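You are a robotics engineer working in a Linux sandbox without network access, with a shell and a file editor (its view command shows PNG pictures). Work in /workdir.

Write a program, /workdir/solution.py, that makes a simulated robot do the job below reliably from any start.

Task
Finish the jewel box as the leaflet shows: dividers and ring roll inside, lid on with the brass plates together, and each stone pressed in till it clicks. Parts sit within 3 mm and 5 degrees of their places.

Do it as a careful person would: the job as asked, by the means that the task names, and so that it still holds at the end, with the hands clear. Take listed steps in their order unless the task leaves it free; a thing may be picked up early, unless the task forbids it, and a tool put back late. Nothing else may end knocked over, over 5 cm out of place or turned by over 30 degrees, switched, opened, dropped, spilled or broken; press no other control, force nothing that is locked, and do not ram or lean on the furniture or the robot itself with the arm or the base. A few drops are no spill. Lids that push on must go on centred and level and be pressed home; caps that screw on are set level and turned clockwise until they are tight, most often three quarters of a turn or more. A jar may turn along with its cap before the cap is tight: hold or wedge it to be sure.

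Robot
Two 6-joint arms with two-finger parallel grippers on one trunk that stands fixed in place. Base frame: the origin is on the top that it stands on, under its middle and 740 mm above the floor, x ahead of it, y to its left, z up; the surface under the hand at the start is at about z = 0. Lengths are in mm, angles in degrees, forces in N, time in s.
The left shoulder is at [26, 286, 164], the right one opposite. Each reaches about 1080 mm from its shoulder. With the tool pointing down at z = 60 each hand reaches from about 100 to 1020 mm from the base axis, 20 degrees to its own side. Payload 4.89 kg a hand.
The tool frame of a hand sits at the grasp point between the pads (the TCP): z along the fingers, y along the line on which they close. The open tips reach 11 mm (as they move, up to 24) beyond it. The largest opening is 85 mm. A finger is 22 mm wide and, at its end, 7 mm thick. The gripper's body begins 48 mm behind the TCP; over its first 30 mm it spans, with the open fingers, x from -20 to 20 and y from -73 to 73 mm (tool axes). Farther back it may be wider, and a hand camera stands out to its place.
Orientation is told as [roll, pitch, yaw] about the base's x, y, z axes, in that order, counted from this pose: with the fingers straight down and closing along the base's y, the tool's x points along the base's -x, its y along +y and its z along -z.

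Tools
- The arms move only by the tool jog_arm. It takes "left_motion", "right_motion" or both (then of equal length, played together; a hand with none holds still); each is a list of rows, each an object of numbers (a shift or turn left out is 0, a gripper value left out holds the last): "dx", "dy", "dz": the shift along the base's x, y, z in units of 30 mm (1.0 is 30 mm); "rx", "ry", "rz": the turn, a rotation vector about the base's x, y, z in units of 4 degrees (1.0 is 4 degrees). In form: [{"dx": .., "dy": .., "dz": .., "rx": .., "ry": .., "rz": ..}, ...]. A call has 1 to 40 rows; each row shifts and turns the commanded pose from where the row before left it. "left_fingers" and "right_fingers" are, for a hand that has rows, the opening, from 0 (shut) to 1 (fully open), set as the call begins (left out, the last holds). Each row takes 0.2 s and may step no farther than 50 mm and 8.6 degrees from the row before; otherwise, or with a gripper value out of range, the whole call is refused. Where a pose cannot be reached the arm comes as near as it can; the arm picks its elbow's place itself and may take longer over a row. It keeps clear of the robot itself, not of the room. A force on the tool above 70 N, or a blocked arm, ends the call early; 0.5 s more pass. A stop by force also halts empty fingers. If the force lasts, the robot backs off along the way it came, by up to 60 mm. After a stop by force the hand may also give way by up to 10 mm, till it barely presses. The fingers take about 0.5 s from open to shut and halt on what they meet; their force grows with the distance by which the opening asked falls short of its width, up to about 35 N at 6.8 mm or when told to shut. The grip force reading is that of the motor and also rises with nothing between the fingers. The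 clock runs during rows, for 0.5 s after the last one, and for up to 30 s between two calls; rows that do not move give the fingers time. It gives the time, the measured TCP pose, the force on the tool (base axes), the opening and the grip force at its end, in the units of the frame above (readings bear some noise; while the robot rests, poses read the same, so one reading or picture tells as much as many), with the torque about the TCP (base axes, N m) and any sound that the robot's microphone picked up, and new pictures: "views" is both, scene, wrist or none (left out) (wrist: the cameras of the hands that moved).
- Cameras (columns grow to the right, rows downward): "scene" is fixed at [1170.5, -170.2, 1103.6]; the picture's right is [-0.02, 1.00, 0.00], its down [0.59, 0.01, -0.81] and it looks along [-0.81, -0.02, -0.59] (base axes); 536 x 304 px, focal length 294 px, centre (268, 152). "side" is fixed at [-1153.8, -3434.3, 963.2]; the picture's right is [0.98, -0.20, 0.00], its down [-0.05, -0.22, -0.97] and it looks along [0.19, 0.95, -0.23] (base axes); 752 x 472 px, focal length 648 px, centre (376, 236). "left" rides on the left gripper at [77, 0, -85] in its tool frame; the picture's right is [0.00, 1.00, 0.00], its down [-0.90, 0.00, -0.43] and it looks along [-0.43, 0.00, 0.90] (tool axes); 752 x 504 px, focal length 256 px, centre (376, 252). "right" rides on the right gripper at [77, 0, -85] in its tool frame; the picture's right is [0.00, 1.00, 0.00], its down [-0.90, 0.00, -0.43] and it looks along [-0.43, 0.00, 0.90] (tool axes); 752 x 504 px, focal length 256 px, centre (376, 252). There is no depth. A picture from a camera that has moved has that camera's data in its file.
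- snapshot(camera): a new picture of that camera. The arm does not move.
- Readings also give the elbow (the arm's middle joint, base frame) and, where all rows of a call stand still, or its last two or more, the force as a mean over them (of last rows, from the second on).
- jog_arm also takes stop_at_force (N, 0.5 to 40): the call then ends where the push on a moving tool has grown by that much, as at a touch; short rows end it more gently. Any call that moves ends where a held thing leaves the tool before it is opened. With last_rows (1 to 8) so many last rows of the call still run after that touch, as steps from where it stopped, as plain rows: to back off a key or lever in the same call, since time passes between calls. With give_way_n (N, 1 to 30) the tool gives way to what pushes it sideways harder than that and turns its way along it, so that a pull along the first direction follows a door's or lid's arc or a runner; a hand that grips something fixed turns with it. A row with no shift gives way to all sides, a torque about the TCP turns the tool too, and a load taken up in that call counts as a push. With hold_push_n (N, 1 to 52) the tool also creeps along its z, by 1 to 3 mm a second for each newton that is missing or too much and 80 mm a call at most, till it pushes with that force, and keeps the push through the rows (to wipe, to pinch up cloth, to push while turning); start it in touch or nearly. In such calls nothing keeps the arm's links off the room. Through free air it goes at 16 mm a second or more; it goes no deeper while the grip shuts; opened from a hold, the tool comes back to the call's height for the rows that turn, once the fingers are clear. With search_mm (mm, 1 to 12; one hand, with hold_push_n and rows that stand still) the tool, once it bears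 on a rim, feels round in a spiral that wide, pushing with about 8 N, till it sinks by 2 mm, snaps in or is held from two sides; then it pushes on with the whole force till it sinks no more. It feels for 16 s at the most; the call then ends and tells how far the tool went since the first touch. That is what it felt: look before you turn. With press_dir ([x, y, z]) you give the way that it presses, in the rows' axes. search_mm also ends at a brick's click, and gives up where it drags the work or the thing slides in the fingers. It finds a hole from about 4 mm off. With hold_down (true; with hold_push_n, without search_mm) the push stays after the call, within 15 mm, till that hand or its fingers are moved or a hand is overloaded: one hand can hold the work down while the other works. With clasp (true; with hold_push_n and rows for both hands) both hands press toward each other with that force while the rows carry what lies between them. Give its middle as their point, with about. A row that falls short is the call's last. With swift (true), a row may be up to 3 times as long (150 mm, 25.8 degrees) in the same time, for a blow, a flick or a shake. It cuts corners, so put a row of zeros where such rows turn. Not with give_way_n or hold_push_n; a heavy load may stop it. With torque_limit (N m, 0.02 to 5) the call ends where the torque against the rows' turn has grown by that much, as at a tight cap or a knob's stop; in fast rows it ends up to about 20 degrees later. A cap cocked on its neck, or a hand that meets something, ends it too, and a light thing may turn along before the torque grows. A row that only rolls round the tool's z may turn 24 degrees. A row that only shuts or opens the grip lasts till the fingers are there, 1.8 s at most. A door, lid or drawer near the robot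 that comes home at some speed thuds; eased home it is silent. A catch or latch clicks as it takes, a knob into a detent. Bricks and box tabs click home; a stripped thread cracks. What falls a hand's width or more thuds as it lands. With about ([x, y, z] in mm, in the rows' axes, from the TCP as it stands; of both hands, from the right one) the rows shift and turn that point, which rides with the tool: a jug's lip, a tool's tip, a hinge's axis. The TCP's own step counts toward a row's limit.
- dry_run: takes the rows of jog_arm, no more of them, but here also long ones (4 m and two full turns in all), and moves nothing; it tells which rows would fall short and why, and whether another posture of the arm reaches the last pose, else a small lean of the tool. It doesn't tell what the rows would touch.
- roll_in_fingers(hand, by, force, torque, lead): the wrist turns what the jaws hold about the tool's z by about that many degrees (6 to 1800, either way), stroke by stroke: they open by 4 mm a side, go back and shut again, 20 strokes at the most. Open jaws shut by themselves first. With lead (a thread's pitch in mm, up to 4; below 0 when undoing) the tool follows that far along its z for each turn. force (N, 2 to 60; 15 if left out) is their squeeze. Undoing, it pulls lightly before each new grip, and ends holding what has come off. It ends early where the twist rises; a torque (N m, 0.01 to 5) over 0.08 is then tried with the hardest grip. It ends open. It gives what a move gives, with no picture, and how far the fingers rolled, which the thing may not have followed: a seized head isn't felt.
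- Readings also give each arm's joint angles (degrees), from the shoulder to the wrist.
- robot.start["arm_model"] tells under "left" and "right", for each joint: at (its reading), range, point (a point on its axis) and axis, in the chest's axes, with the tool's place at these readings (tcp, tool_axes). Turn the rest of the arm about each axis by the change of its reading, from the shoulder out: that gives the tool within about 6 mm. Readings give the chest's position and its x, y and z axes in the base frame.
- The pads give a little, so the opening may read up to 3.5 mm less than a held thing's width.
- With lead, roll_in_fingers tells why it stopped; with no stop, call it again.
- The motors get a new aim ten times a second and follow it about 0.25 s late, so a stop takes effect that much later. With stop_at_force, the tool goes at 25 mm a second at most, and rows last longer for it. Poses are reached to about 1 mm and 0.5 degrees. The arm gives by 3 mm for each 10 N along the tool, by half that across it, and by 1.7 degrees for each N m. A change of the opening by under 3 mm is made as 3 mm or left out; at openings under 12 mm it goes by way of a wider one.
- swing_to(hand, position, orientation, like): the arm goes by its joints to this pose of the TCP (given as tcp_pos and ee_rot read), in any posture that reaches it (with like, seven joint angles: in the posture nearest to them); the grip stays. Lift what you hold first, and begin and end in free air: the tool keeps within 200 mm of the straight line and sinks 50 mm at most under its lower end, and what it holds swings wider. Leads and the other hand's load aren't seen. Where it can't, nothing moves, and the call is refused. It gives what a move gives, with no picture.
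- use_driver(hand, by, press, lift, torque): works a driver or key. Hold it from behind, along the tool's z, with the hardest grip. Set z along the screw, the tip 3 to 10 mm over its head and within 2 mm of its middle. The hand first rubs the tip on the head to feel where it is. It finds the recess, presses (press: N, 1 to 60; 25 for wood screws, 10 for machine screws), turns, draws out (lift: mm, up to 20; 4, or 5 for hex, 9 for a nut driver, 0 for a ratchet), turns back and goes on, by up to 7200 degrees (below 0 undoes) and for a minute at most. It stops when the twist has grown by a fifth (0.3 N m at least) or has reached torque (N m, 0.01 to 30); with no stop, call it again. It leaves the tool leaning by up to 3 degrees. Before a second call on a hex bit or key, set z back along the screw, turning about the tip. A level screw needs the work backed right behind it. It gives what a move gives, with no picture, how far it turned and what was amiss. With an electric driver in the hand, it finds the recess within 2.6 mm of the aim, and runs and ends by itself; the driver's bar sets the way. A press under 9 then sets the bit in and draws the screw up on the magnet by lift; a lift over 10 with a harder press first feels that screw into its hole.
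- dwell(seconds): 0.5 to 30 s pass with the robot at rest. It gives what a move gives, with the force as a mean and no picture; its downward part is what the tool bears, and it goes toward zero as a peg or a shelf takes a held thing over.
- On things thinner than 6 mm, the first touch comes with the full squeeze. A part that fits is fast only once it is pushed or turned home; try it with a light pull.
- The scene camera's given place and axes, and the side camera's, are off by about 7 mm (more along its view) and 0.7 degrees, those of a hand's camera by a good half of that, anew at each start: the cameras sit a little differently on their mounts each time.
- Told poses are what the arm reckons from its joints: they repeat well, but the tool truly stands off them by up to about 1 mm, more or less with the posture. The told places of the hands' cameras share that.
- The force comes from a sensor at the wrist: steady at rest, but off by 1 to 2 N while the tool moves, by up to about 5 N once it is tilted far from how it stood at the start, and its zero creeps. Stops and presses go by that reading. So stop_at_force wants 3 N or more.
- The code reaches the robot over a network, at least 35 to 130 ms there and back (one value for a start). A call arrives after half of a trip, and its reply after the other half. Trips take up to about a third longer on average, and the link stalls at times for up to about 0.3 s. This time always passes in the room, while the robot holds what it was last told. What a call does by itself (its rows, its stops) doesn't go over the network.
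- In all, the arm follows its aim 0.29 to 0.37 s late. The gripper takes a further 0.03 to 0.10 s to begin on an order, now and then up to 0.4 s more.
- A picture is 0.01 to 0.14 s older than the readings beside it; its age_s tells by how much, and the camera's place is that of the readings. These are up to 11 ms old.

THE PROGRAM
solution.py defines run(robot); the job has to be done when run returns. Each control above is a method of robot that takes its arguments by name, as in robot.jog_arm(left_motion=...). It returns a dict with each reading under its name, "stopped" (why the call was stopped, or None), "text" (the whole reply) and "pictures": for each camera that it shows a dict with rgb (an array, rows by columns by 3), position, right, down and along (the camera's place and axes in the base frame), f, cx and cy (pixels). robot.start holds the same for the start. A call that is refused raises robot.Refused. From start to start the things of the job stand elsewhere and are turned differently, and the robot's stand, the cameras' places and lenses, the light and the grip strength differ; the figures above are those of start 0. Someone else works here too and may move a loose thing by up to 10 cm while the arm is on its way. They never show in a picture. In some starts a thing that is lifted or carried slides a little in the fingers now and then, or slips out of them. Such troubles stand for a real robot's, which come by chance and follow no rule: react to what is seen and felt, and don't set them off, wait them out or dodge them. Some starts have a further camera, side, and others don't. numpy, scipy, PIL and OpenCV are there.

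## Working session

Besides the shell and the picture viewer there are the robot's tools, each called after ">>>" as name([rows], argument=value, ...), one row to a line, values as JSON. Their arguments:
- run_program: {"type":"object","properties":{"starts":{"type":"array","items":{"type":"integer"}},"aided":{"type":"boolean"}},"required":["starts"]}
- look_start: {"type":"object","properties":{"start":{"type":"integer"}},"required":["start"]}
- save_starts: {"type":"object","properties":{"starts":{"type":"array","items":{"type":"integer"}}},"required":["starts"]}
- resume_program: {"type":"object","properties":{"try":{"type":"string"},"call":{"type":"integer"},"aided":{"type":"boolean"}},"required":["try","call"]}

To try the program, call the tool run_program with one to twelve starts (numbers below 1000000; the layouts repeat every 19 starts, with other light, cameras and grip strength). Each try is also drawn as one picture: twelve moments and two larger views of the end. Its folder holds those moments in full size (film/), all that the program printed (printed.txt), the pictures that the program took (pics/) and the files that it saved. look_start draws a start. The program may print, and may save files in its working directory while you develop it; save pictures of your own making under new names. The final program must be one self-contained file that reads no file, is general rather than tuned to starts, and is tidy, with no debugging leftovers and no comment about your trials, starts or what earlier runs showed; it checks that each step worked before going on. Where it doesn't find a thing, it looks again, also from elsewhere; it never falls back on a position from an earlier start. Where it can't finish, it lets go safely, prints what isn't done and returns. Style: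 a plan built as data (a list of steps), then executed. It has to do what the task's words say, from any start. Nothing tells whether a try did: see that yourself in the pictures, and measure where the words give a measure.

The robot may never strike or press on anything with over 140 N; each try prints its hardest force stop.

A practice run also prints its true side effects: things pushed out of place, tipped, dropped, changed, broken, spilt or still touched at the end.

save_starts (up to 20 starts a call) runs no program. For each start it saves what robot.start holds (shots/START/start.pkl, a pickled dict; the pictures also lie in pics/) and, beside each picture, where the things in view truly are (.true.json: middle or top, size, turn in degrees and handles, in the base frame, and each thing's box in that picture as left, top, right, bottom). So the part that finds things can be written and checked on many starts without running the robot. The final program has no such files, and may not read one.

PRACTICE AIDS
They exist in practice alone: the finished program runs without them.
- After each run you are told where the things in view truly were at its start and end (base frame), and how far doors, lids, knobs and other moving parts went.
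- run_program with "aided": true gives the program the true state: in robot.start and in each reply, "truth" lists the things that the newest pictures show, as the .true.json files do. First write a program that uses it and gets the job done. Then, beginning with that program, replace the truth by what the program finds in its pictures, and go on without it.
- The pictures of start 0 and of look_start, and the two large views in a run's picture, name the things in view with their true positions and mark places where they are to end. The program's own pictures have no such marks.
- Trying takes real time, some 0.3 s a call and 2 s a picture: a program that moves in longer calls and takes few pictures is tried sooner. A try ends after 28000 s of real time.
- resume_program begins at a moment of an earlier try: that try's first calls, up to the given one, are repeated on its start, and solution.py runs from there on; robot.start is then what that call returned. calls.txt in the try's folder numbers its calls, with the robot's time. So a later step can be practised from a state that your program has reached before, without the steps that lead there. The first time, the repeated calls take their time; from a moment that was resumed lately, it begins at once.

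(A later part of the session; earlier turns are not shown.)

View /workdir/tmp/a.png

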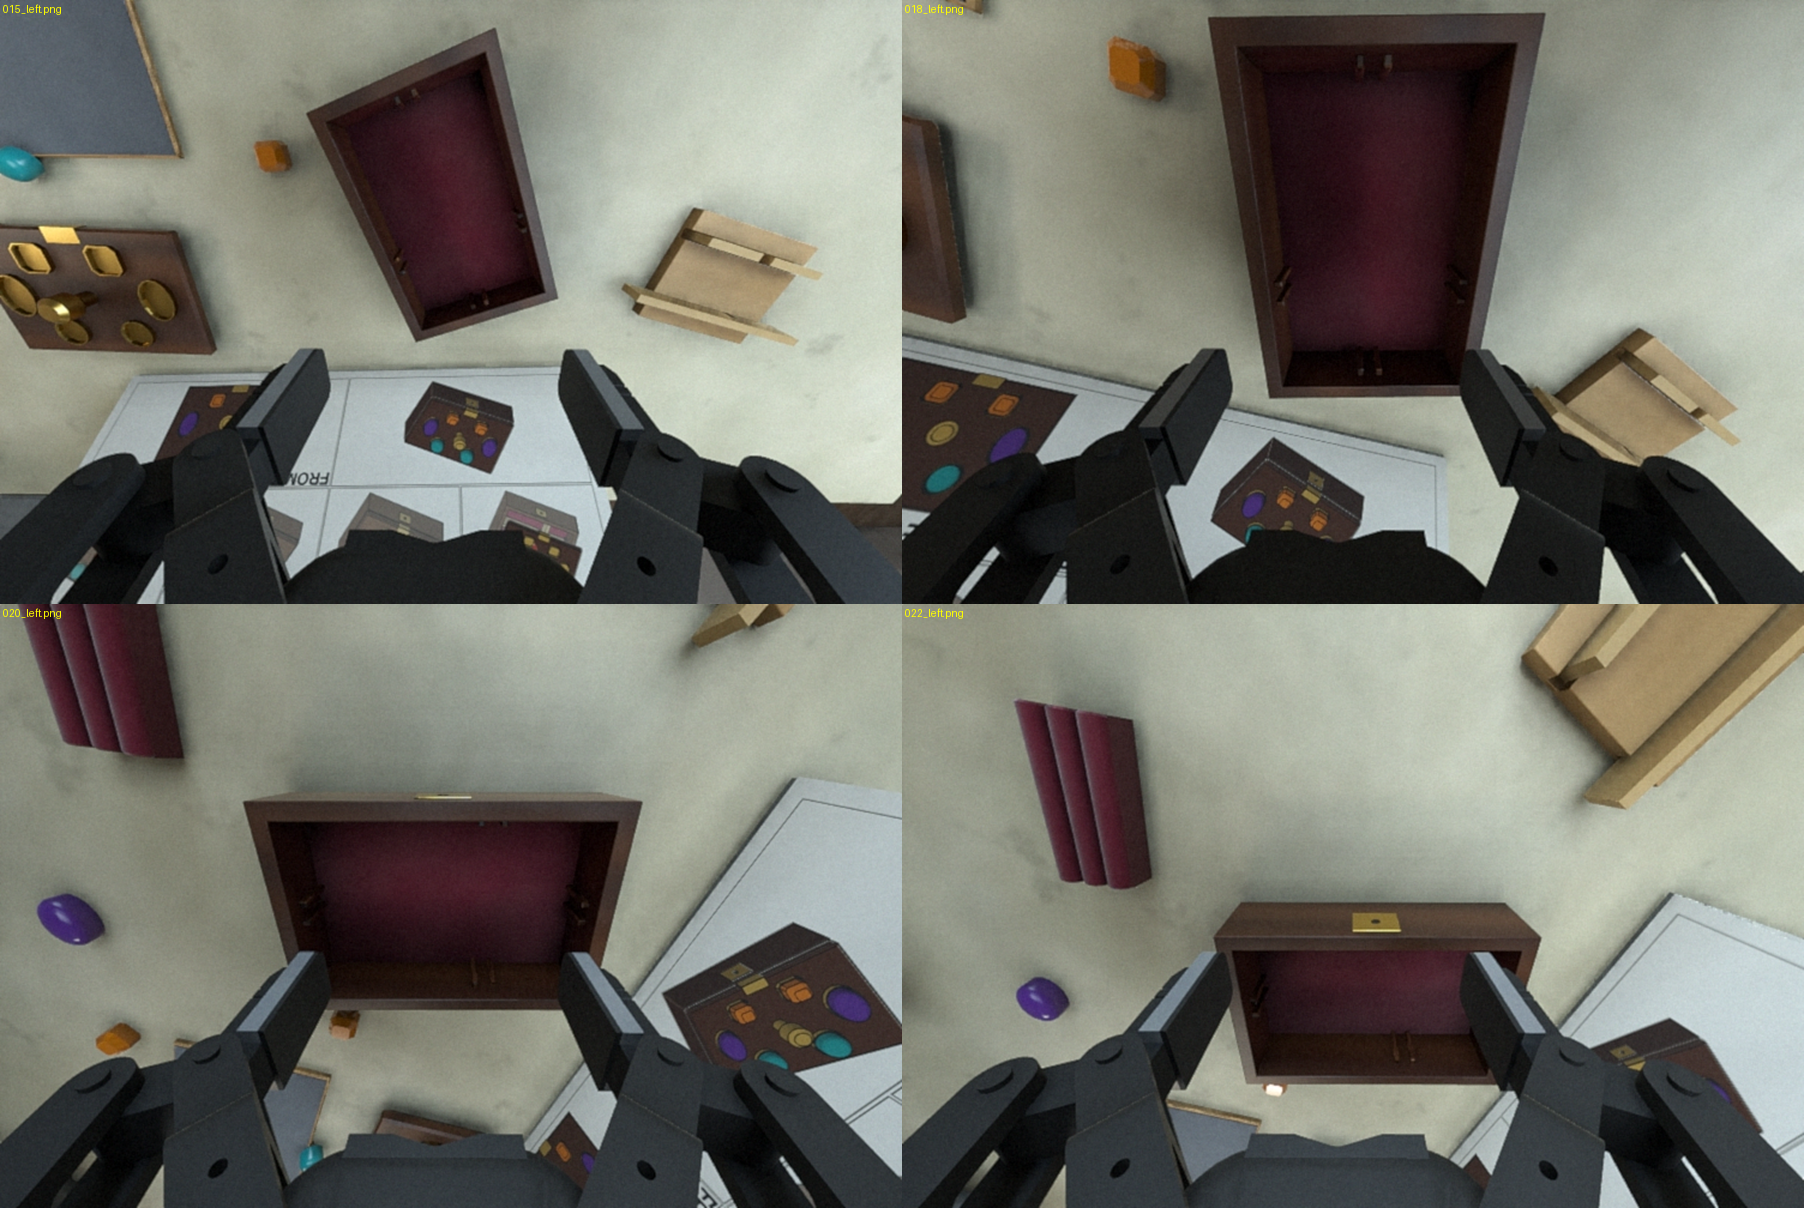

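View /workdir/tmp/b.png

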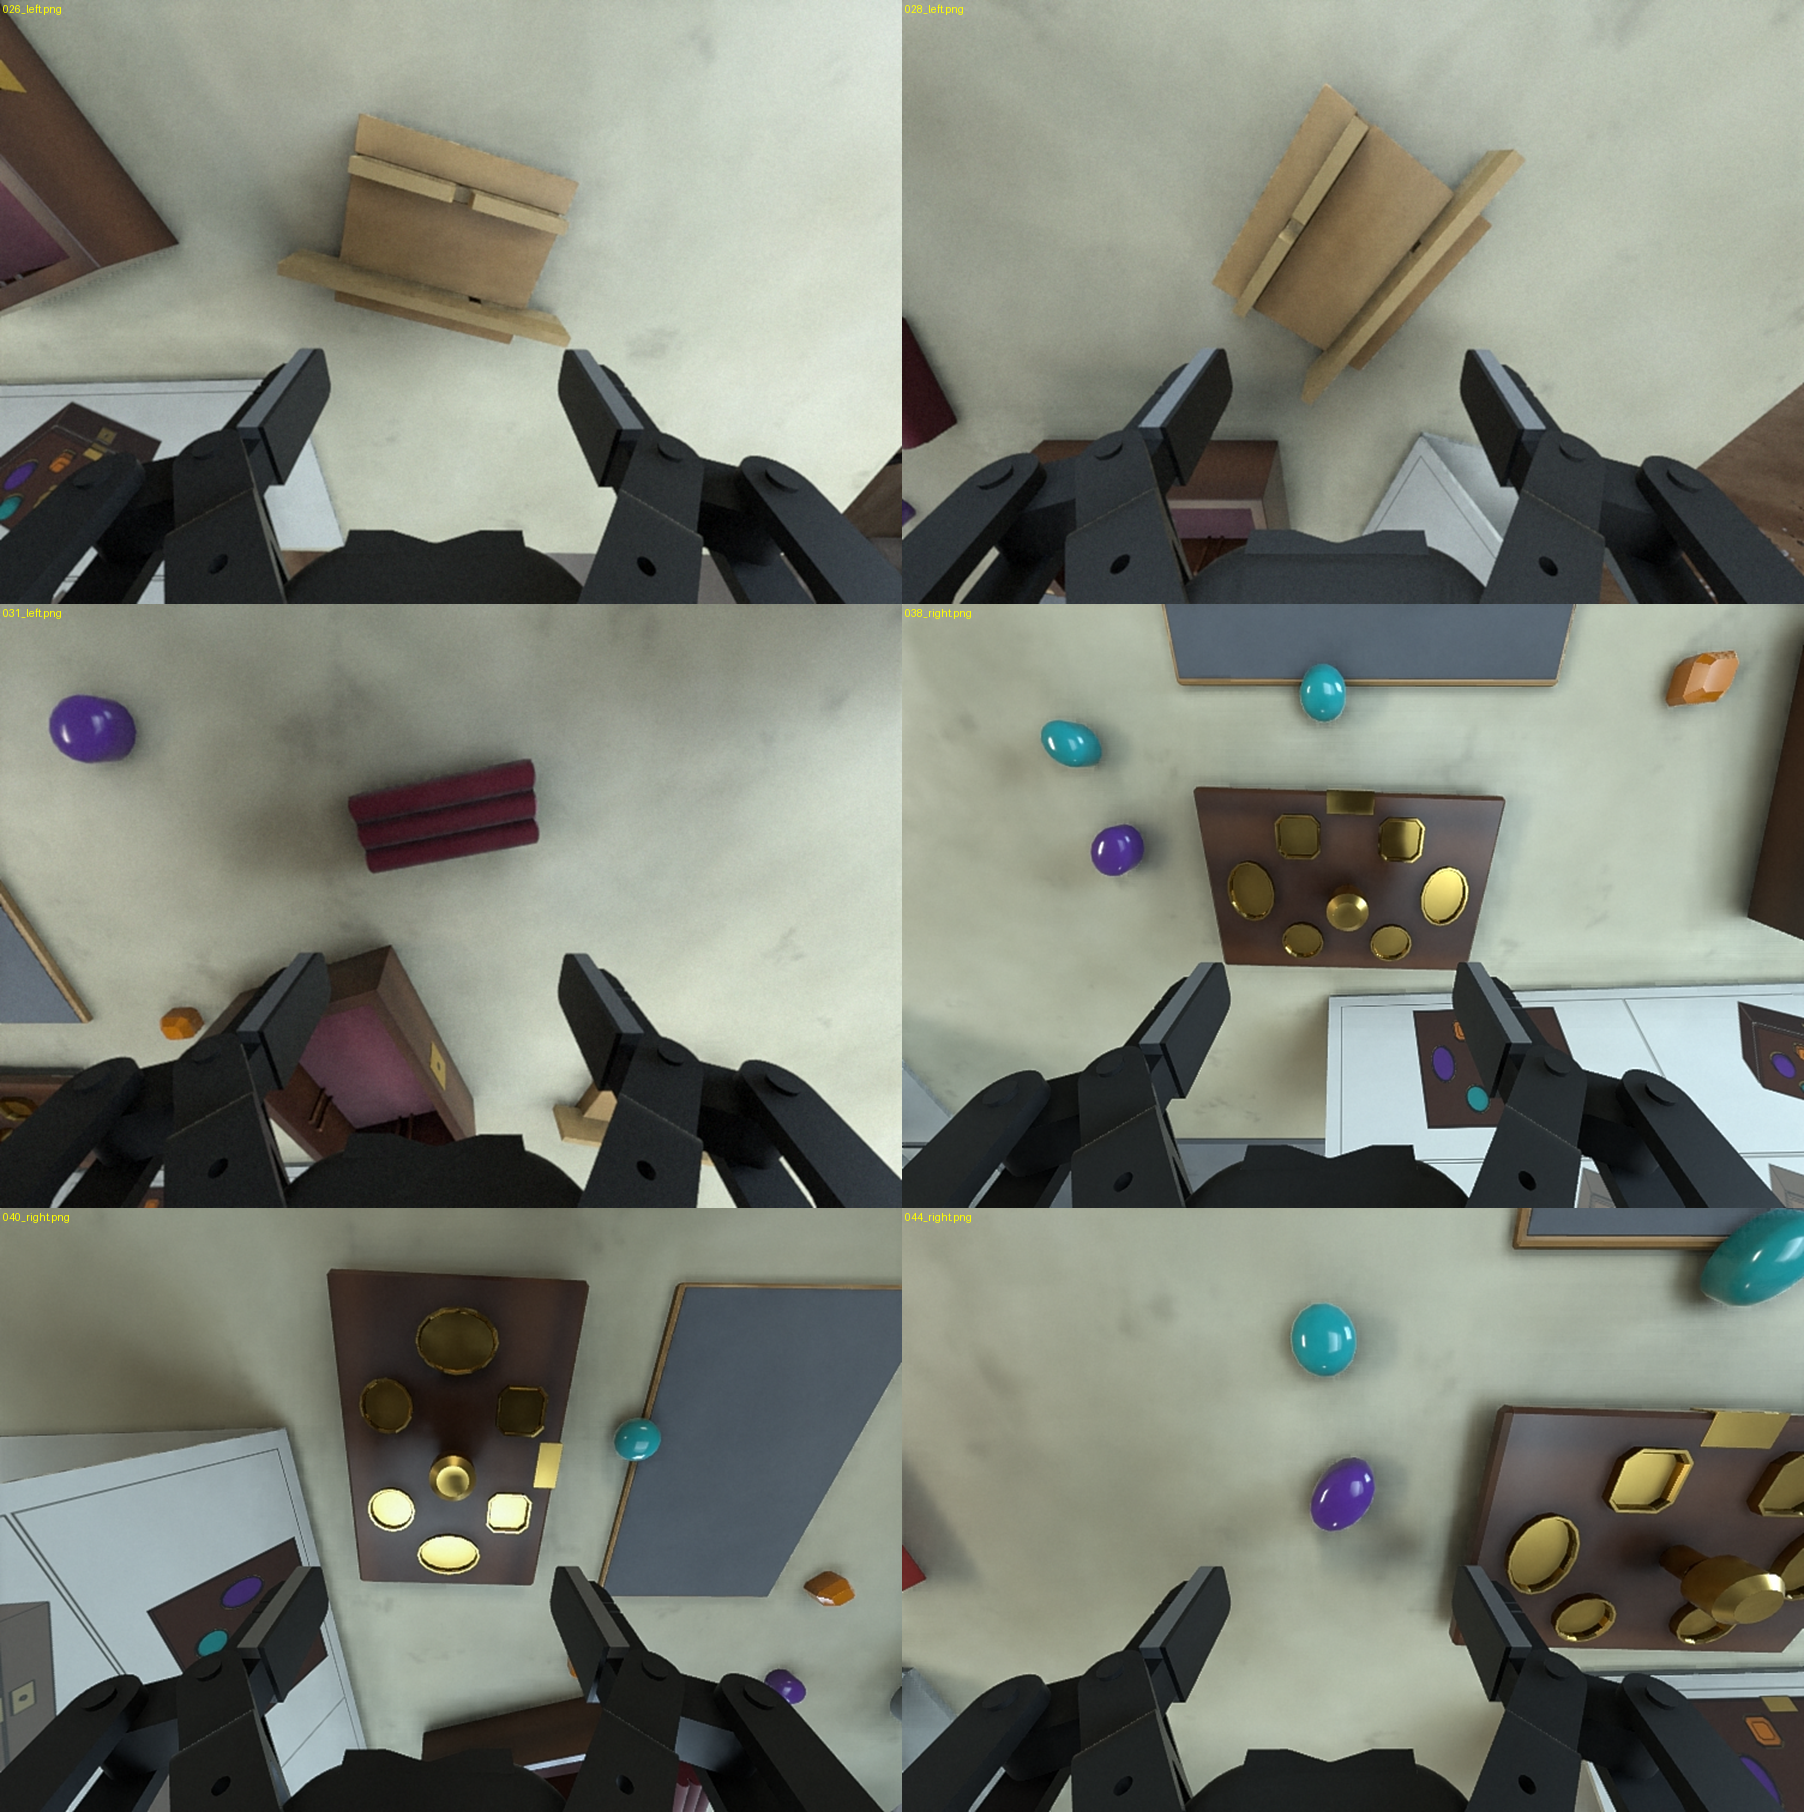

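```bash
cd /workdir; cat > solution.py <<'EOF'
import numpy as np, pickle
from scipy.spatial.transform import Rotation as Rot
R0=np.diag([-1.,1,-1])
def rot(rpy): return Rot.from_euler('xyz',rpy,degrees=True).as_matrix()@R0
def run(robot):
    st=dict(robot.start); shots=[]; truth={}
    def go(h,p,rpy,**kw):
        p0=np.array(st[h+'_tcp_pos']); Ra=rot(st[h+'_ee_rot']); Rb=rot(rpy)
        d=np.array(p)-p0; w=Rot.from_matrix(Rb@Ra.T).as_rotvec(degrees=True)
        n=int(max(np.linalg.norm(d)/45,np.linalg.norm(w)/8))+1
        rows=[dict(zip(('dx','dy','dz','rx','ry','rz'),map(float,np.r_[d/n/30,w/n/4])))]*n+[{'dx':0.}]*2
        r=robot.jog_arm(**{h+'_motion':rows},**kw); st.update(r)
        if r['stopped'] or np.linalg.norm(np.array(r[h+'_tcp_pos'])-p)>2: print(h,p,rpy,'->',r[h+'_tcp_pos'],r[h+'_ee_rot'],r['stopped'],r[h+'_joint angles'],r['t'])
        return r
    def snap(h,tag):
        r=robot.snapshot(camera=h); shots.append(dict(tag=tag,hand=h,pic=r['pictures'][h],truth=r.get('truth'),st={k:v for k,v in st.items() if k not in('pictures','truth','text')}))
        for t in r['truth']: truth[(t['name'],tuple(t['centre']))]=t
    def up(h):
        p=list(st[h+'_tcp_pos']); p[2]=340; go(h,p,st[h+'_ee_rot'])
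    up('left'); up('right')
    go('right',[430,-450,340],[0,0,0]); snap('right','survey')
    go('left',[430,330,340],[0,0,0]); snap('left','survey')
    go('left',[430,60,340],[0,0,0]); snap('left','survey')
    go('left',[260,130,340],[0,0,0]); snap('left','survey')
    go('left',[430,400,340],[0,0,0])
    go('right',[430,-180,340],[0,0,0]); snap('right','survey')
    go('right',[260,-170,340],[0,0,0]); snap('right','survey')
    go('right',[430,-450,340],[0,0,0])
    for k,t in sorted(truth.items()): print(t['name'],t['centre'],t['yaw'],t['tilt'])
    pickle.dump(shots,open('shots.pkl','wb'))
EOF
```

```text
(no output)
```

>>> run_program(starts=[0,1,2,3,4,5,6,7,8,9], aided=true)

```text
start 0: the program ran to its end; ended at 22 s after 16 calls; force stops 0; side effects: none; picture: runs/003_start0/film.png
truly, at the start (base frame, mm): jewel box middle [365.0, 87.0, 21.0], turned -160.0 degrees; short divider middle [394.0, 314.0, 17.0], turned -106.0 degrees; long divider middle [444.0, 300.0, 17.0], turned -106.0 degrees; ring roll middle [194.0, 144.0, 12.0], turned 101.0 degrees; jewel box lid middle [435.0, -199.0, 23.0], turned -92.0 degrees; oval stone middle [413.0, -333.0, 8.0], turned -126.0 degrees; leaflet middle [611.0, 0.0, 133.0], turned -88.0 degrees; scrap tray middle [415.0, -590.0, 11.0], turned -90.0 degrees; divider rack middle [419.0, 307.0, 6.0], turned -106.0 degrees; leaflet middle [617.0, -790.0, 133.0], turned -90.0 degrees
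truly, at the end (base frame, mm): jewel box middle [365.0, 87.0, 21.0], turned -160.0 degrees; short divider middle [394.0, 314.0, 17.0], turned -106.0 degrees; long divider middle [444.0, 300.0, 17.0], turned -106.0 degrees; ring roll middle [194.0, 144.0, 12.0], turned 101.0 degrees; jewel box lid middle [435.0, -199.0, 23.0], turned -92.0 degrees; oval stone middle [159.0, -8.0, 8.0], turned -144.0 degrees; oval stone middle [413.0, -333.0, 8.0], turned -126.0 degrees; round stone middle [339.0, -211.0, 11.0], turned 97.0 degrees; round stone middle [359.0, -338.0, 8.0], turned 150.0 degrees; square stone middle [331.0, -34.0, 7.0], turned 4.0 degrees; square stone middle [176.0, -109.0, 7.0], turned -130.0 degrees; divider rack middle [419.0, 307.0, 6.0], turned -106.0 degrees; scrap tray middle [415.0, -590.0, 11.0], turned -90.0 degrees; candle cup middle [355.0, -790.0, 189.0], turned -90.0 degrees; drip pan middle [355.0, -790.0, 170.0], turned -90.0 degrees; purple cone bead middle [355.0, -790.0, 153.0], turned -90.0 degrees
candle cup [355.0, -790.0, 189.0] -90.0 0
cracked bead [285.0, -630.0, 15.0] -90.0 0
divider rack [419.0, 307.0, 6.0] -106.0 0
drip pan [355.0, -790.0, 170.0] -90.0 0
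jewel box [365.0, 87.0, 21.0] -160.0 0
jewel box lid [435.0, -199.0, 23.0] -92.0 0
leaflet [611.0, 0.0, 133.0] -88.0 0
long divider [444.0, 300.0, 17.0] -106.0 0
oval stone [159.0, -8.0, 8.0] -144.0 0
oval stone [413.0, -333.0, 8.0] -126.0 0
purple cone bead [355.0, -790.0, 153.0] -90.0 0
ring roll [194.0, 144.0, 12.0] 101.0 0
round stone [339.0, -211.0, 11.0] 97.0 25
round stone [359.0, -338.0, 8.0] 150.0 0
scrap tray [415.0, -590.0, 11.0] -90.0 0
short divider [394.0, 314.0, 17.0] -106.0 0
square stone [176.0, -109.0, 7.0] -130.0 0
square stone [331.0, -34.0, 7.0] 4.0 0
stone board [273.0, -190.0, 3.0] -90.0 0

start 1: the program ran to its end; ended at 21 s after 16 calls; force stops 0; side effects: none; picture: runs/003_start1/film.png
truly, at the start (base frame, mm): jewel box middle [293.0, 8.0, 21.0], turned 170.0 degrees; short divider middle [304.0, 227.0, 17.0], turned -121.0 degrees; long divider middle [349.0, 201.0, 17.0], turned -121.0 degrees; ring roll middle [256.0, -126.0, 12.0], turned -64.0 degrees; jewel box lid middle [407.0, -260.0, 23.0], turned -92.0 degrees; oval stone middle [390.0, -426.0, 8.0], turned 83.0 degrees; oval stone middle [149.0, -177.0, 8.0], turned -174.0 degrees; round stone middle [159.0, -262.0, 8.0], turned 56.0 degrees; round stone middle [198.0, 110.0, 8.0], turned 116.0 degrees; square stone middle [245.0, -450.0, 7.0], turned -19.0 degrees; square stone middle [212.0, -168.0, 7.0], turned -1.0 degrees; leaflet middle [606.0, -76.0, 133.0], turned -88.0 degrees; divider rack middle [327.0, 214.0, 6.0], turned -121.0 degrees
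truly, at the end (base frame, mm): jewel box middle [293.0, 8.0, 21.0], turned 170.0 degrees; short divider middle [304.0, 227.0, 17.0], turned -121.0 degrees; long divider middle [349.0, 201.0, 17.0], turned -121.0 degrees; ring roll middle [256.0, -126.0, 12.0], turned -64.0 degrees; jewel box lid middle [407.0, -260.0, 23.0], turned -92.0 degrees; oval stone middle [390.0, -426.0, 8.0], turned 83.0 degrees; oval stone middle [149.0, -177.0, 8.0], turned -174.0 degrees; round stone middle [159.0, -262.0, 8.0], turned 56.0 degrees; round stone middle [198.0, 110.0, 8.0], turned 116.0 degrees; square stone middle [245.0, -450.0, 7.0], turned -19.0 degrees; square stone middle [212.0, -168.0, 7.0], turned -1.0 degrees; divider rack middle [327.0, 214.0, 6.0], turned -121.0 degrees; stone board middle [270.0, -282.0, 3.0], turned -89.0 degrees; scrap tray middle [415.0, -690.0, 11.0], turned -90.0 degrees
divider rack [327.0, 214.0, 6.0] -121.0 0
jewel box [293.0, 8.0, 21.0] 170.0 0
jewel box lid [407.0, -260.0, 23.0] -92.0 0
leaflet [606.0, -76.0, 133.0] -88.0 0
long divider [349.0, 201.0, 17.0] -121.0 0
oval stone [149.0, -177.0, 8.0] -174.0 0
oval stone [390.0, -426.0, 8.0] 83.0 0
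ring roll [256.0, -126.0, 12.0] -64.0 0
round stone [159.0, -262.0, 8.0] 56.0 0
round stone [198.0, 110.0, 8.0] 116.0 0
scrap tray [415.0, -690.0, 11.0] -90.0 0
short divider [304.0, 227.0, 17.0] -121.0 0
square stone [212.0, -168.0, 7.0] -1.0 180
square stone [245.0, -450.0, 7.0] -19.0 0
stone board [270.0, -282.0, 3.0] -89.0 0

start 2: the program ran to its end; ended at 22 s after 16 calls; force stops 0; side effects: none; picture: runs/003_start2/film.png
truly, at the start (base frame, mm): jewel box middle [241.0, 176.0, 21.0], turned -49.0 degrees; short divider middle [416.0, 146.0, 17.0], turned -77.0 degrees; long divider middle [466.0, 158.0, 17.0], turned -77.0 degrees; ring roll middle [270.0, -42.0, 12.0], turned 106.0 degrees; jewel box lid middle [418.0, -220.0, 23.0], turned -86.0 degrees; oval stone middle [437.0, 16.0, 8.0], turned 32.0 degrees; oval stone middle [336.0, -411.0, 8.0], turned -53.0 degrees; round stone middle [449.0, -73.0, 8.0], turned -5.0 degrees; round stone middle [351.0, -13.0, 8.0], turned -171.0 degrees; square stone middle [266.0, -291.0, 13.0], turned -72.0 degrees; square stone middle [310.0, -351.0, 7.0], turned -156.0 degrees; leaflet middle [613.0, -40.0, 133.0], turned -89.0 degrees; divider rack middle [441.0, 152.0, 6.0], turned -77.0 degrees; stone board middle [218.0, -220.0, 3.0], turned -93.0 degrees
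truly, at the end (base frame, mm): jewel box middle [241.0, 176.0, 21.0], turned -49.0 degrees; short divider middle [416.0, 146.0, 17.0], turned -77.0 degrees; long divider middle [466.0, 158.0, 17.0], turned -77.0 degrees; ring roll middle [270.0, -42.0, 12.0], turned 106.0 degrees; jewel box lid middle [418.0, -220.0, 23.0], turned -86.0 degrees; oval stone middle [437.0, 16.0, 8.0], turned 32.0 degrees; oval stone middle [336.0, -411.0, 8.0], turned -53.0 degrees; round stone middle [449.0, -73.0, 8.0], turned -5.0 degrees; round stone middle [351.0, -13.0, 8.0], turned -171.0 degrees; square stone middle [266.0, -291.0, 13.0], turned -72.0 degrees; square stone middle [310.0, -351.0, 7.0], turned -156.0 degrees; scrap tray middle [415.0, -640.0, 11.0], turned -90.0 degrees; divider rack middle [441.0, 152.0, 6.0], turned -77.0 degrees; cracked bead middle [285.0, -680.0, 15.0], turned -90.0 degrees; candle cup middle [355.0, -840.0, 189.0], turned -90.0 degrees; drip pan middle [355.0, -840.0, 170.0], turned -90.0 degrees
candle cup [355.0, -840.0, 189.0] -90.0 0
cracked bead [285.0, -680.0, 15.0] -90.0 0
divider rack [441.0, 152.0, 6.0] -77.0 0
drip pan [355.0, -840.0, 170.0] -90.0 0
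jewel box [241.0, 176.0, 21.0] -49.0 0
jewel box lid [418.0, -220.0, 23.0] -86.0 0
leaflet [613.0, -40.0, 133.0] -89.0 0
long divider [466.0, 158.0, 17.0] -77.0 0
oval stone [336.0, -411.0, 8.0] -53.0 0
oval stone [437.0, 16.0, 8.0] 32.0 0
ring roll [270.0, -42.0, 12.0] 106.0 0
round stone [351.0, -13.0, 8.0] -171.0 0
round stone [449.0, -73.0, 8.0] -5.0 0
scrap tray [415.0, -640.0, 11.0] -90.0 0
short divider [416.0, 146.0, 17.0] -77.0 0
square stone [266.0, -291.0, 13.0] -72.0 0
square stone [310.0, -351.0, 7.0] -156.0 0
stone board [218.0, -220.0, 3.0] -93.0 0

start 3: the program ran to its end; ended at 24 s after 16 calls; force stops 0; side effects: none; picture: runs/003_start3/film.png
truly, at the start (base frame, mm): jewel box middle [195.0, 176.0, 21.0], turned 93.0 degrees; short divider middle [324.0, 39.0, 17.0], turned -104.0 degrees; long divider middle [374.0, 26.0, 17.0], turned -104.0 degrees; ring roll middle [206.0, -17.0, 12.0], turned 32.0 degrees; jewel box lid middle [420.0, -261.0, 23.0], turned 95.0 degrees; oval stone middle [339.0, -80.0, 8.0], turned 14.0 degrees; round stone middle [151.0, -222.0, 8.0], turned -10.0 degrees; square stone middle [449.0, -55.0, 7.0], turned 152.0 degrees; square stone middle [357.0, -144.0, 7.0], turned -53.0 degrees; leaflet middle [605.0, -32.0, 133.0], turned -87.0 degrees; divider rack middle [349.0, 32.0, 6.0], turned -104.0 degrees; scrap tray middle [415.0, -690.0, 11.0], turned -90.0 degrees
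truly, at the end (base frame, mm): jewel box middle [195.0, 176.0, 21.0], turned 93.0 degrees; short divider middle [324.0, 39.0, 17.0], turned -104.0 degrees; long divider middle [374.0, 26.0, 17.0], turned -104.0 degrees; ring roll middle [206.0, -17.0, 12.0], turned 32.0 degrees; jewel box lid middle [420.0, -261.0, 23.0], turned 95.0 degrees; oval stone middle [339.0, -80.0, 8.0], turned 14.0 degrees; oval stone middle [123.0, -88.0, 8.0], turned 39.0 degrees; round stone middle [151.0, -222.0, 8.0], turned -10.0 degrees; round stone middle [279.0, -436.0, 8.0], turned 120.0 degrees; square stone middle [449.0, -55.0, 7.0], turned 152.0 degrees; square stone middle [357.0, -144.0, 7.0], turned -53.0 degrees; stone board middle [273.0, -290.0, 3.0], turned -90.0 degrees; scrap tray middle [415.0, -690.0, 11.0], turned -90.0 degrees
divider rack [349.0, 32.0, 6.0] -104.0 0
jewel box [195.0, 176.0, 21.0] 93.0 0
jewel box lid [420.0, -261.0, 23.0] 95.0 0
leaflet [605.0, -32.0, 133.0] -87.0 0
long divider [374.0, 26.0, 17.0] -104.0 0
oval stone [123.0, -88.0, 8.0] 39.0 0
oval stone [339.0, -80.0, 8.0] 14.0 0
ring roll [206.0, -17.0, 12.0] 32.0 0
round stone [151.0, -222.0, 8.0] -10.0 0
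round stone [279.0, -436.0, 8.0] 120.0 0
scrap tray [415.0, -690.0, 11.0] -90.0 0
short divider [324.0, 39.0, 17.0] -104.0 0
square stone [357.0, -144.0, 7.0] -53.0 0
square stone [449.0, -55.0, 7.0] 152.0 0
stone board [273.0, -290.0, 3.0] -90.0 0

start 4: the program ran to its end; ended at 23 s after 16 calls; force stops 0; side effects: none; picture: runs/003_start4/film.png
truly, at the start (base frame, mm): jewel box middle [335.0, 82.0, 21.0], turned -95.0 degrees; short divider middle [370.0, 347.0, 17.0], turned -59.0 degrees; long divider middle [414.0, 374.0, 17.0], turned -59.0 degrees; ring roll middle [171.0, 283.0, 12.0], turned -41.0 degrees; jewel box lid middle [564.0, -168.0, 23.0], turned 75.0 degrees; oval stone middle [428.0, -46.0, 8.0], turned 14.0 degrees; round stone middle [341.0, 237.0, 8.0], turned 32.0 degrees; square stone middle [447.0, 74.0, 7.0], turned 55.0 degrees; leaflet middle [596.0, 193.0, 133.0], turned -89.0 degrees; divider rack middle [392.0, 361.0, 6.0], turned -59.0 degrees; stone board middle [273.0, -140.0, 3.0], turned -90.0 degrees
truly, at the end (base frame, mm): jewel box middle [335.0, 82.0, 21.0], turned -95.0 degrees; short divider middle [370.0, 347.0, 17.0], turned -59.0 degrees; long divider middle [414.0, 374.0, 17.0], turned -59.0 degrees; ring roll middle [171.0, 283.0, 12.0], turned -41.0 degrees; jewel box lid middle [564.0, -168.0, 23.0], turned 75.0 degrees; oval stone middle [428.0, -46.0, 8.0], turned 14.0 degrees; oval stone middle [213.0, 16.0, 8.0], turned -89.0 degrees; round stone middle [141.0, 46.0, 8.0], turned 24.0 degrees; round stone middle [341.0, 237.0, 8.0], turned 32.0 degrees; square stone middle [117.0, -169.0, 7.0], turned 74.0 degrees; square stone middle [447.0, 74.0, 7.0],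 turned 55.0 degrees; candle cup middle [355.0, -740.0, 189.0], turned -90.0 degrees; divider rack middle [392.0, 361.0, 6.0], turned -59.0 degrees; drip pan middle [355.0, -740.0, 170.0], turned -90.0 degrees; scrap tray middle [415.0, -540.0, 11.0], turned -90.0 degrees; purple cone bead middle [355.0, -740.0, 153.0], turned -90.0 degrees
candle cup [355.0, -740.0, 189.0] -90.0 0
cracked bead [285.0, -580.0, 15.0] -90.0 0
divider rack [392.0, 361.0, 6.0] -59.0 0
drip pan [355.0, -740.0, 170.0] -90.0 0
jewel box [335.0, 82.0, 21.0] -95.0 0
jewel box lid [564.0, -168.0, 23.0] 75.0 0
leaflet [596.0, 193.0, 133.0] -89.0 0
long divider [414.0, 374.0, 17.0] -59.0 0
oval stone [213.0, 16.0, 8.0] -89.0 0
oval stone [428.0, -46.0, 8.0] 14.0 0
purple cone bead [355.0, -740.0, 153.0] -90.0 0
ring roll [171.0, 283.0, 12.0] -41.0 0
round stone [141.0, 46.0, 8.0] 24.0 0
round stone [341.0, 237.0, 8.0] 32.0 0
scrap tray [415.0, -540.0, 11.0] -90.0 0
short divider [370.0, 347.0, 17.0] -59.0 0
square stone [117.0, -169.0, 7.0] 74.0 0
square stone [447.0, 74.0, 7.0] 55.0 0
stone board [273.0, -140.0, 3.0] -90.0 0

start 5: the program ran to its end; ended at 22 s after 16 calls; force stops 0; side effects: none; picture: runs/003_start5/film.png
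truly, at the start (base frame, mm): jewel box middle [166.0, 167.0, 21.0], turned -3.0 degrees; short divider middle [320.0, 352.0, 17.0], turned -122.0 degrees; long divider middle [364.0, 324.0, 17.0], turned -122.0 degrees; ring roll middle [456.0, 109.0, 12.0], turned -118.0 degrees; jewel box lid middle [512.0, -250.0, 23.0], turned 75.0 degrees; oval stone middle [396.0, -19.0, 8.0], turned 124.0 degrees; oval stone middle [211.0, 26.0, 8.0], turned 80.0 degrees; round stone middle [244.0, -269.0, 8.0], turned -92.0 degrees; round stone middle [275.0, 9.0, 8.0], turned -137.0 degrees; square stone middle [456.0, 5.0, 7.0], turned 143.0 degrees; square stone middle [350.0, 142.0, 7.0], turned -31.0 degrees; leaflet middle [617.0, 80.0, 133.0], turned -90.0 degrees; divider rack middle [342.0, 338.0, 6.0], turned -122.0 degrees; stone board middle [273.0, -140.0, 3.0], turned -90.0 degrees
truly, at the end (base frame, mm): jewel box middle [166.0, 167.0, 21.0], turned -3.0 degrees; short divider middle [320.0, 352.0, 17.0], turned -122.0 degrees; long divider middle [364.0, 324.0, 17.0], turned -122.0 degrees; ring roll middle [456.0, 109.0, 12.0], turned -118.0 degrees; jewel box lid middle [512.0, -250.0, 23.0], turned 75.0 degrees; oval stone middle [396.0, -19.0, 8.0], turned 124.0 degrees; oval stone middle [211.0, 26.0, 8.0], turned 80.0 degrees; round stone middle [244.0, -269.0, 8.0], turned -92.0 degrees; round stone middle [275.0, 9.0, 8.0], turned -137.0 degrees; square stone middle [456.0, 5.0, 7.0], turned 143.0 degrees; square stone middle [350.0, 142.0, 7.0], turned -31.0 degrees; candle cup middle [355.0, -740.0, 189.0], turned -90.0 degrees; drip pan middle [355.0, -740.0, 170.0], turned -90.0 degrees; scrap tray middle [415.0, -540.0, 11.0], turned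 -90.0 degrees; divider rack middle [342.0, 338.0, 6.0], turned -122.0 degrees; purple cone bead middle [355.0, -740.0, 153.0], turned -90.0 degrees
candle cup [355.0, -740.0, 189.0] -90.0 0
cracked bead [285.0, -580.0, 15.0] -90.0 0
divider rack [342.0, 338.0, 6.0] -122.0 0
drip pan [355.0, -740.0, 170.0] -90.0 0
jewel box [166.0, 167.0, 21.0] -3.0 0
jewel box lid [512.0, -250.0, 23.0] 75.0 0
leaflet [617.0, 80.0, 133.0] -90.0 0
long divider [364.0, 324.0, 17.0] -122.0 0
oval stone [211.0, 26.0, 8.0] 80.0 0
oval stone [396.0, -19.0, 8.0] 124.0 0
purple cone bead [355.0, -740.0, 153.0] -90.0 0
ring roll [456.0, 109.0, 12.0] -118.0 0
round stone [244.0, -269.0, 8.0] -92.0 0
round stone [275.0, 9.0, 8.0] -137.0 0
scrap tray [415.0, -540.0, 11.0] -90.0 0
short divider [320.0, 352.0, 17.0] -122.0 0
square stone [350.0, 142.0, 7.0] -31.0 0
square stone [456.0, 5.0, 7.0] 143.0 0
stone board [273.0, -140.0, 3.0] -90.0 0

start 6: the program ran to its end; ended at 22 s after 16 calls; force stops 0; side effects: none; picture: runs/003_start6/film.png
truly, at the start (base frame, mm): jewel box middle [415.0, 44.0, 21.0], turned -82.0 degrees; short divider middle [353.0, 246.0, 17.0], turned -68.0 degrees; long divider middle [401.0, 265.0, 17.0], turned -68.0 degrees; ring roll middle [318.0, 429.0, 12.0], turned 75.0 degrees; jewel box lid middle [449.0, -158.0, 23.0], turned 85.0 degrees; oval stone middle [203.0, 183.0, 8.0], turned -140.0 degrees; oval stone middle [205.0, -68.0, 14.0], turned 67.0 degrees; round stone middle [306.0, 56.0, 8.0], turned -114.0 degrees; square stone middle [309.0, 162.0, 7.0], turned -37.0 degrees; leaflet middle [613.0, 158.0, 133.0], turned -89.0 degrees; divider rack middle [377.0, 255.0, 6.0], turned -68.0 degrees
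truly, at the end (base frame, mm): jewel box middle [415.0, 44.0, 21.0], turned -82.0 degrees; short divider middle [353.0, 246.0, 17.0], turned -68.0 degrees; long divider middle [401.0, 265.0, 17.0], turned -68.0 degrees; ring roll middle [318.0, 429.0, 12.0], turned 75.0 degrees; jewel box lid middle [449.0, -158.0, 23.0], turned 85.0 degrees; oval stone middle [203.0, 183.0, 8.0], turned -140.0 degrees; oval stone middle [205.0, -68.0, 14.0], turned 67.0 degrees; round stone middle [125.0, 117.0, 8.0], turned 63.0 degrees; round stone middle [306.0, 56.0, 8.0], turned -114.0 degrees; square stone middle [196.0, -251.0, 13.0], turned -11.0 degrees; square stone middle [309.0, 162.0, 7.0], turned -37.0 degrees; candle cup middle [355.0, -740.0, 189.0], turned -90.0 degrees; drip pan middle [355.0, -740.0, 170.0], turned -90.0 degrees; scrap tray middle [415.0, -540.0, 11.0], turned -90.0 degrees; purple cone bead middle [355.0, -740.0, 153.0], turned -90.0 degrees; divider rack middle [377.0, 255.0, 6.0], turned -68.0 degrees
candle cup [355.0, -740.0, 189.0] -90.0 0
cracked bead [285.0, -580.0, 15.0] -90.0 0
divider rack [377.0, 255.0, 6.0] -68.0 0
drip pan [355.0, -740.0, 170.0] -90.0 0
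jewel box [415.0, 44.0, 21.0] -82.0 0
jewel box lid [449.0, -158.0, 23.0] 85.0 0
leaflet [613.0, 158.0, 133.0] -89.0 0
long divider [401.0, 265.0, 17.0] -68.0 0
oval stone [203.0, 183.0, 8.0] -140.0 0
oval stone [205.0, -68.0, 14.0] 67.0 0
purple cone bead [355.0, -740.0, 153.0] -90.0 0
ring roll [318.0, 429.0, 12.0] 75.0 0
round stone [125.0, 117.0, 8.0] 63.0 0
round stone [306.0, 56.0, 8.0] -114.0 0
scrap tray [415.0, -540.0, 11.0] -90.0 0
short divider [353.0, 246.0, 17.0] -68.0 0
square stone [196.0, -251.0, 13.0] -11.0 0
square stone [309.0, 162.0, 7.0] -37.0 0
stone board [207.0, -159.0, 3.0] -127.0 0

start 7: the program ran to its end; ended at 22 s after 16 calls; force stops 0; side effects: none; picture: runs/003_start7/film.png
truly, at the start (base frame, mm): jewel box middle [195.0, -28.0, 21.0], turned 4.0 degrees; short divider middle [385.0, 218.0, 17.0], turned -94.0 degrees; long divider middle [436.0, 214.0, 17.0], turned -94.0 degrees; ring roll middle [258.0, 228.0, 12.0], turned 105.0 degrees; jewel box lid middle [417.0, -270.0, 23.0], turned -81.0 degrees; oval stone middle [348.0, -130.0, 8.0], turned 1.0 degrees; oval stone middle [282.0, -357.0, 14.0], turned 122.0 degrees; round stone middle [324.0, -42.0, 8.0], turned -9.0 degrees; round stone middle [481.0, 20.0, 8.0], turned -172.0 degrees; leaflet middle [617.0, -20.0, 133.0], turned -90.0 degrees; divider rack middle [410.0, 216.0, 6.0], turned -94.0 degrees; stone board middle [260.0, -270.0, 3.0], turned -90.0 degrees
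truly, at the end (base frame, mm): jewel box middle [195.0, -28.0, 21.0], turned 4.0 degrees; short divider middle [385.0, 218.0, 17.0], turned -94.0 degrees; long divider middle [436.0, 214.0, 17.0], turned -94.0 degrees; ring roll middle [258.0, 228.0, 12.0], turned 105.0 degrees; jewel box lid middle [417.0, -270.0, 23.0], turned -81.0 degrees; oval stone middle [348.0, -130.0, 8.0], turned 1.0 degrees; oval stone middle [282.0, -357.0, 14.0], turned 122.0 degrees; round stone middle [324.0, -42.0, 8.0], turned -9.0 degrees; round stone middle [481.0, 20.0, 8.0], turned -172.0 degrees; square stone middle [149.0, -159.0, 7.0], turned 20.0 degrees; square stone middle [179.0, -210.0, 7.0], turned 37.0 degrees; divider rack middle [410.0, 216.0, 6.0], turned -94.0 degrees; scrap tray middle [415.0, -640.0, 11.0], turned -90.0 degrees; stone board middle [260.0, -270.0, 3.0], turned -90.0 degrees; cracked bead middle [285.0, -680.0, 15.0], turned -90.0 degrees; candle cup middle [355.0, -840.0, 189.0], turned -90.0 degrees
candle cup [355.0, -840.0, 189.0] -90.0 0
cracked bead [285.0, -680.0, 15.0] -90.0 0
divider rack [410.0, 216.0, 6.0] -94.0 0
drip pan [355.0, -840.0, 170.0] -90.0 0
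jewel box [195.0, -28.0, 21.0] 4.0 0
jewel box lid [417.0, -270.0, 23.0] -81.0 0
leaflet [617.0, -20.0, 133.0] -90.0 0
long divider [436.0, 214.0, 17.0] -94.0 0
oval stone [282.0, -357.0, 14.0] 122.0 0
oval stone [348.0, -130.0, 8.0] 1.0 0
ring roll [258.0, 228.0, 12.0] 105.0 0
round stone [324.0, -42.0, 8.0] -9.0 0
round stone [481.0, 20.0, 8.0] -172.0 0
scrap tray [415.0, -640.0, 11.0] -90.0 0
short divider [385.0, 218.0, 17.0] -94.0 0
square stone [149.0, -159.0, 7.0] 20.0 0
square stone [179.0, -210.0, 7.0] 37.0 0
stone board [260.0, -270.0, 3.0] -90.0 0

start 8: the program ran to its end; ended at 22 s after 16 calls; force stops 0; side effects: none; picture: runs/003_start8/film.png
truly, at the start (base frame, mm): jewel box middle [384.0, 87.0, 21.0], turned -11.0 degrees; short divider middle [390.0, 278.0, 17.0], turned -58.0 degrees; long divider middle [434.0, 306.0, 17.0], turned -58.0 degrees; ring roll middle [154.0, 264.0, 12.0], turned 113.0 degrees; jewel box lid middle [411.0, -188.0, 23.0], turned -88.0 degrees; oval stone middle [329.0, 188.0, 8.0], turned -98.0 degrees; oval stone middle [169.0, -299.0, 8.0], turned -52.0 degrees; round stone middle [112.0, 62.0, 8.0], turned -55.0 degrees; round stone middle [220.0, 89.0, 8.0], turned 154.0 degrees; square stone middle [210.0, -29.0, 7.0], turned 134.0 degrees; square stone middle [389.0, -64.0, 7.0], turned 126.0 degrees; leaflet middle [608.0, 35.0, 133.0], turned -91.0 degrees; stone board middle [273.0, -190.0, 3.0], turned -90.0 degrees; divider rack middle [412.0, 292.0, 6.0], turned -58.0 degrees
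truly, at the end (base frame, mm): jewel box middle [384.0, 87.0, 21.0], turned -11.0 degrees; short divider middle [390.0, 278.0, 17.0], turned -58.0 degrees; long divider middle [434.0, 306.0, 17.0], turned -58.0 degrees; ring roll middle [154.0, 264.0, 12.0], turned 113.0 degrees; jewel box lid middle [411.0, -188.0, 23.0], turned -88.0 degrees; oval stone middle [329.0, 188.0, 8.0], turned -98.0 degrees; oval stone middle [169.0, -299.0, 8.0], turned -52.0 degrees; round stone middle [112.0, 62.0, 8.0], turned -55.0 degrees; round stone middle [220.0, 89.0, 8.0], turned 154.0 degrees; square stone middle [210.0, -29.0, 7.0], turned 134.0 degrees; square stone middle [389.0, -64.0, 7.0], turned 126.0 degrees; divider rack middle [412.0, 292.0, 6.0], turned -58.0 degrees; scrap tray middle [415.0, -590.0, 11.0], turned -90.0 degrees; candle cup middle [355.0, -790.0, 189.0], turned -90.0 degrees; drip pan middle [355.0, -790.0, 170.0], turned -90.0 degrees; purple cone bead middle [355.0, -790.0, 153.0], turned -90.0 degrees
candle cup [355.0, -790.0, 189.0] -90.0 0
cracked bead [285.0, -630.0, 15.0] -90.0 0
divider rack [412.0, 292.0, 6.0] -58.0 0
drip pan [355.0, -790.0, 170.0] -90.0 0
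jewel box [384.0, 87.0, 21.0] -11.0 0
jewel box lid [411.0, -188.0, 23.0] -88.0 0
leaflet [608.0, 35.0, 133.0] -91.0 0
long divider [434.0, 306.0, 17.0] -58.0 0
oval stone [169.0, -299.0, 8.0] -52.0 0
oval stone [329.0, 188.0, 8.0] -98.0 0
purple cone bead [355.0, -790.0, 153.0] -90.0 0
ring roll [154.0, 264.0, 12.0] 113.0 0
round stone [112.0, 62.0, 8.0] -55.0 0
round stone [220.0, 89.0, 8.0] 154.0 0
scrap tray [415.0, -590.0, 11.0] -90.0 0
short divider [390.0, 278.0, 17.0] -58.0 0
square stone [210.0, -29.0, 7.0] 134.0 0
square stone [389.0, -64.0, 7.0] 126.0 0
stone board [273.0, -190.0, 3.0] -90.0 0

start 9: the program ran to its end; ended at 21 s after 16 calls; force stops 0; side effects: none; picture: runs/003_start9/film.png
truly, at the start (base frame, mm): jewel box middle [366.0, 76.0, 21.0], turned 171.0 degrees; short divider middle [341.0, 245.0, 17.0], turned -87.0 degrees; long divider middle [393.0, 248.0, 17.0], turned -87.0 degrees; ring roll middle [161.0, 147.0, 12.0], turned -12.0 degrees; jewel box lid middle [428.0, -250.0, 23.0], turned -100.0 degrees; oval stone middle [353.0, -29.0, 8.0], turned -12.0 degrees; oval stone middle [135.0, -136.0, 12.0], turned -83.0 degrees; round stone middle [329.0, -74.0, 8.0], turned -170.0 degrees; round stone middle [295.0, -24.0, 8.0], turned 151.0 degrees; leaflet middle [617.0, 30.0, 133.0], turned -90.0 degrees; divider rack middle [367.0, 246.0, 6.0], turned -87.0 degrees; stone board middle [203.0, -184.0, 3.0], turned -85.0 degrees
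truly, at the end (base frame, mm): jewel box middle [366.0, 76.0, 21.0], turned 171.0 degrees; short divider middle [341.0, 245.0, 17.0], turned -87.0 degrees; long divider middle [393.0, 248.0, 17.0], turned -87.0 degrees; ring roll middle [161.0, 147.0, 12.0], turned -12.0 degrees; jewel box lid middle [428.0, -250.0, 23.0], turned -100.0 degrees; oval stone middle [353.0, -29.0, 8.0], turned -12.0 degrees; oval stone middle [135.0, -136.0, 12.0], turned -83.0 degrees; round stone middle [329.0, -74.0, 8.0], turned -170.0 degrees; round stone middle [295.0, -24.0, 8.0], turned 151.0 degrees; square stone middle [224.0, 10.0, 7.0], turned -18.0 degrees; square stone middle [126.0, 39.0, 7.0], turned -119.0 degrees; scrap tray middle [415.0, -590.0, 11.0], turned -90.0 degrees; divider rack middle [367.0, 246.0, 6.0], turned -87.0 degrees; candle cup middle [355.0, -790.0, 189.0], turned -90.0 degrees; drip pan middle [355.0, -790.0, 170.0], turned -90.0 degrees; purple cone bead middle [355.0, -790.0, 153.0], turned -90.0 degrees
candle cup [355.0, -790.0, 189.0] -90.0 0
cracked bead [285.0, -630.0, 15.0] -90.0 0
divider rack [367.0, 246.0, 6.0] -87.0 0
drip pan [355.0, -790.0, 170.0] -90.0 0
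jewel box [366.0, 76.0, 21.0] 171.0 0
jewel box lid [428.0, -250.0, 23.0] -100.0 0
leaflet [617.0, 30.0, 133.0] -90.0 0
long divider [393.0, 248.0, 17.0] -87.0 0
oval stone [135.0, -136.0, 12.0] -83.0 18
oval stone [353.0, -29.0, 8.0] -12.0 0
purple cone bead [355.0, -790.0, 153.0] -90.0 0
ring roll [161.0, 147.0, 12.0] -12.0 0
round stone [295.0, -24.0, 8.0] 151.0 0
round stone [329.0, -74.0, 8.0] -170.0 0
scrap tray [415.0, -590.0, 11.0] -90.0 0
short divider [341.0, 245.0, 17.0] -87.0 0
square stone [126.0, 39.0, 7.0] -119.0 0
square stone [224.0, 10.0, 7.0] -18.0 0
stone board [203.0, -184.0, 3.0] -85.0 0
```

```bash
cd /workdir; sed -i '/for k,t in sorted(truth.items()): print/d' solution.py
```

```text
(no output)
```

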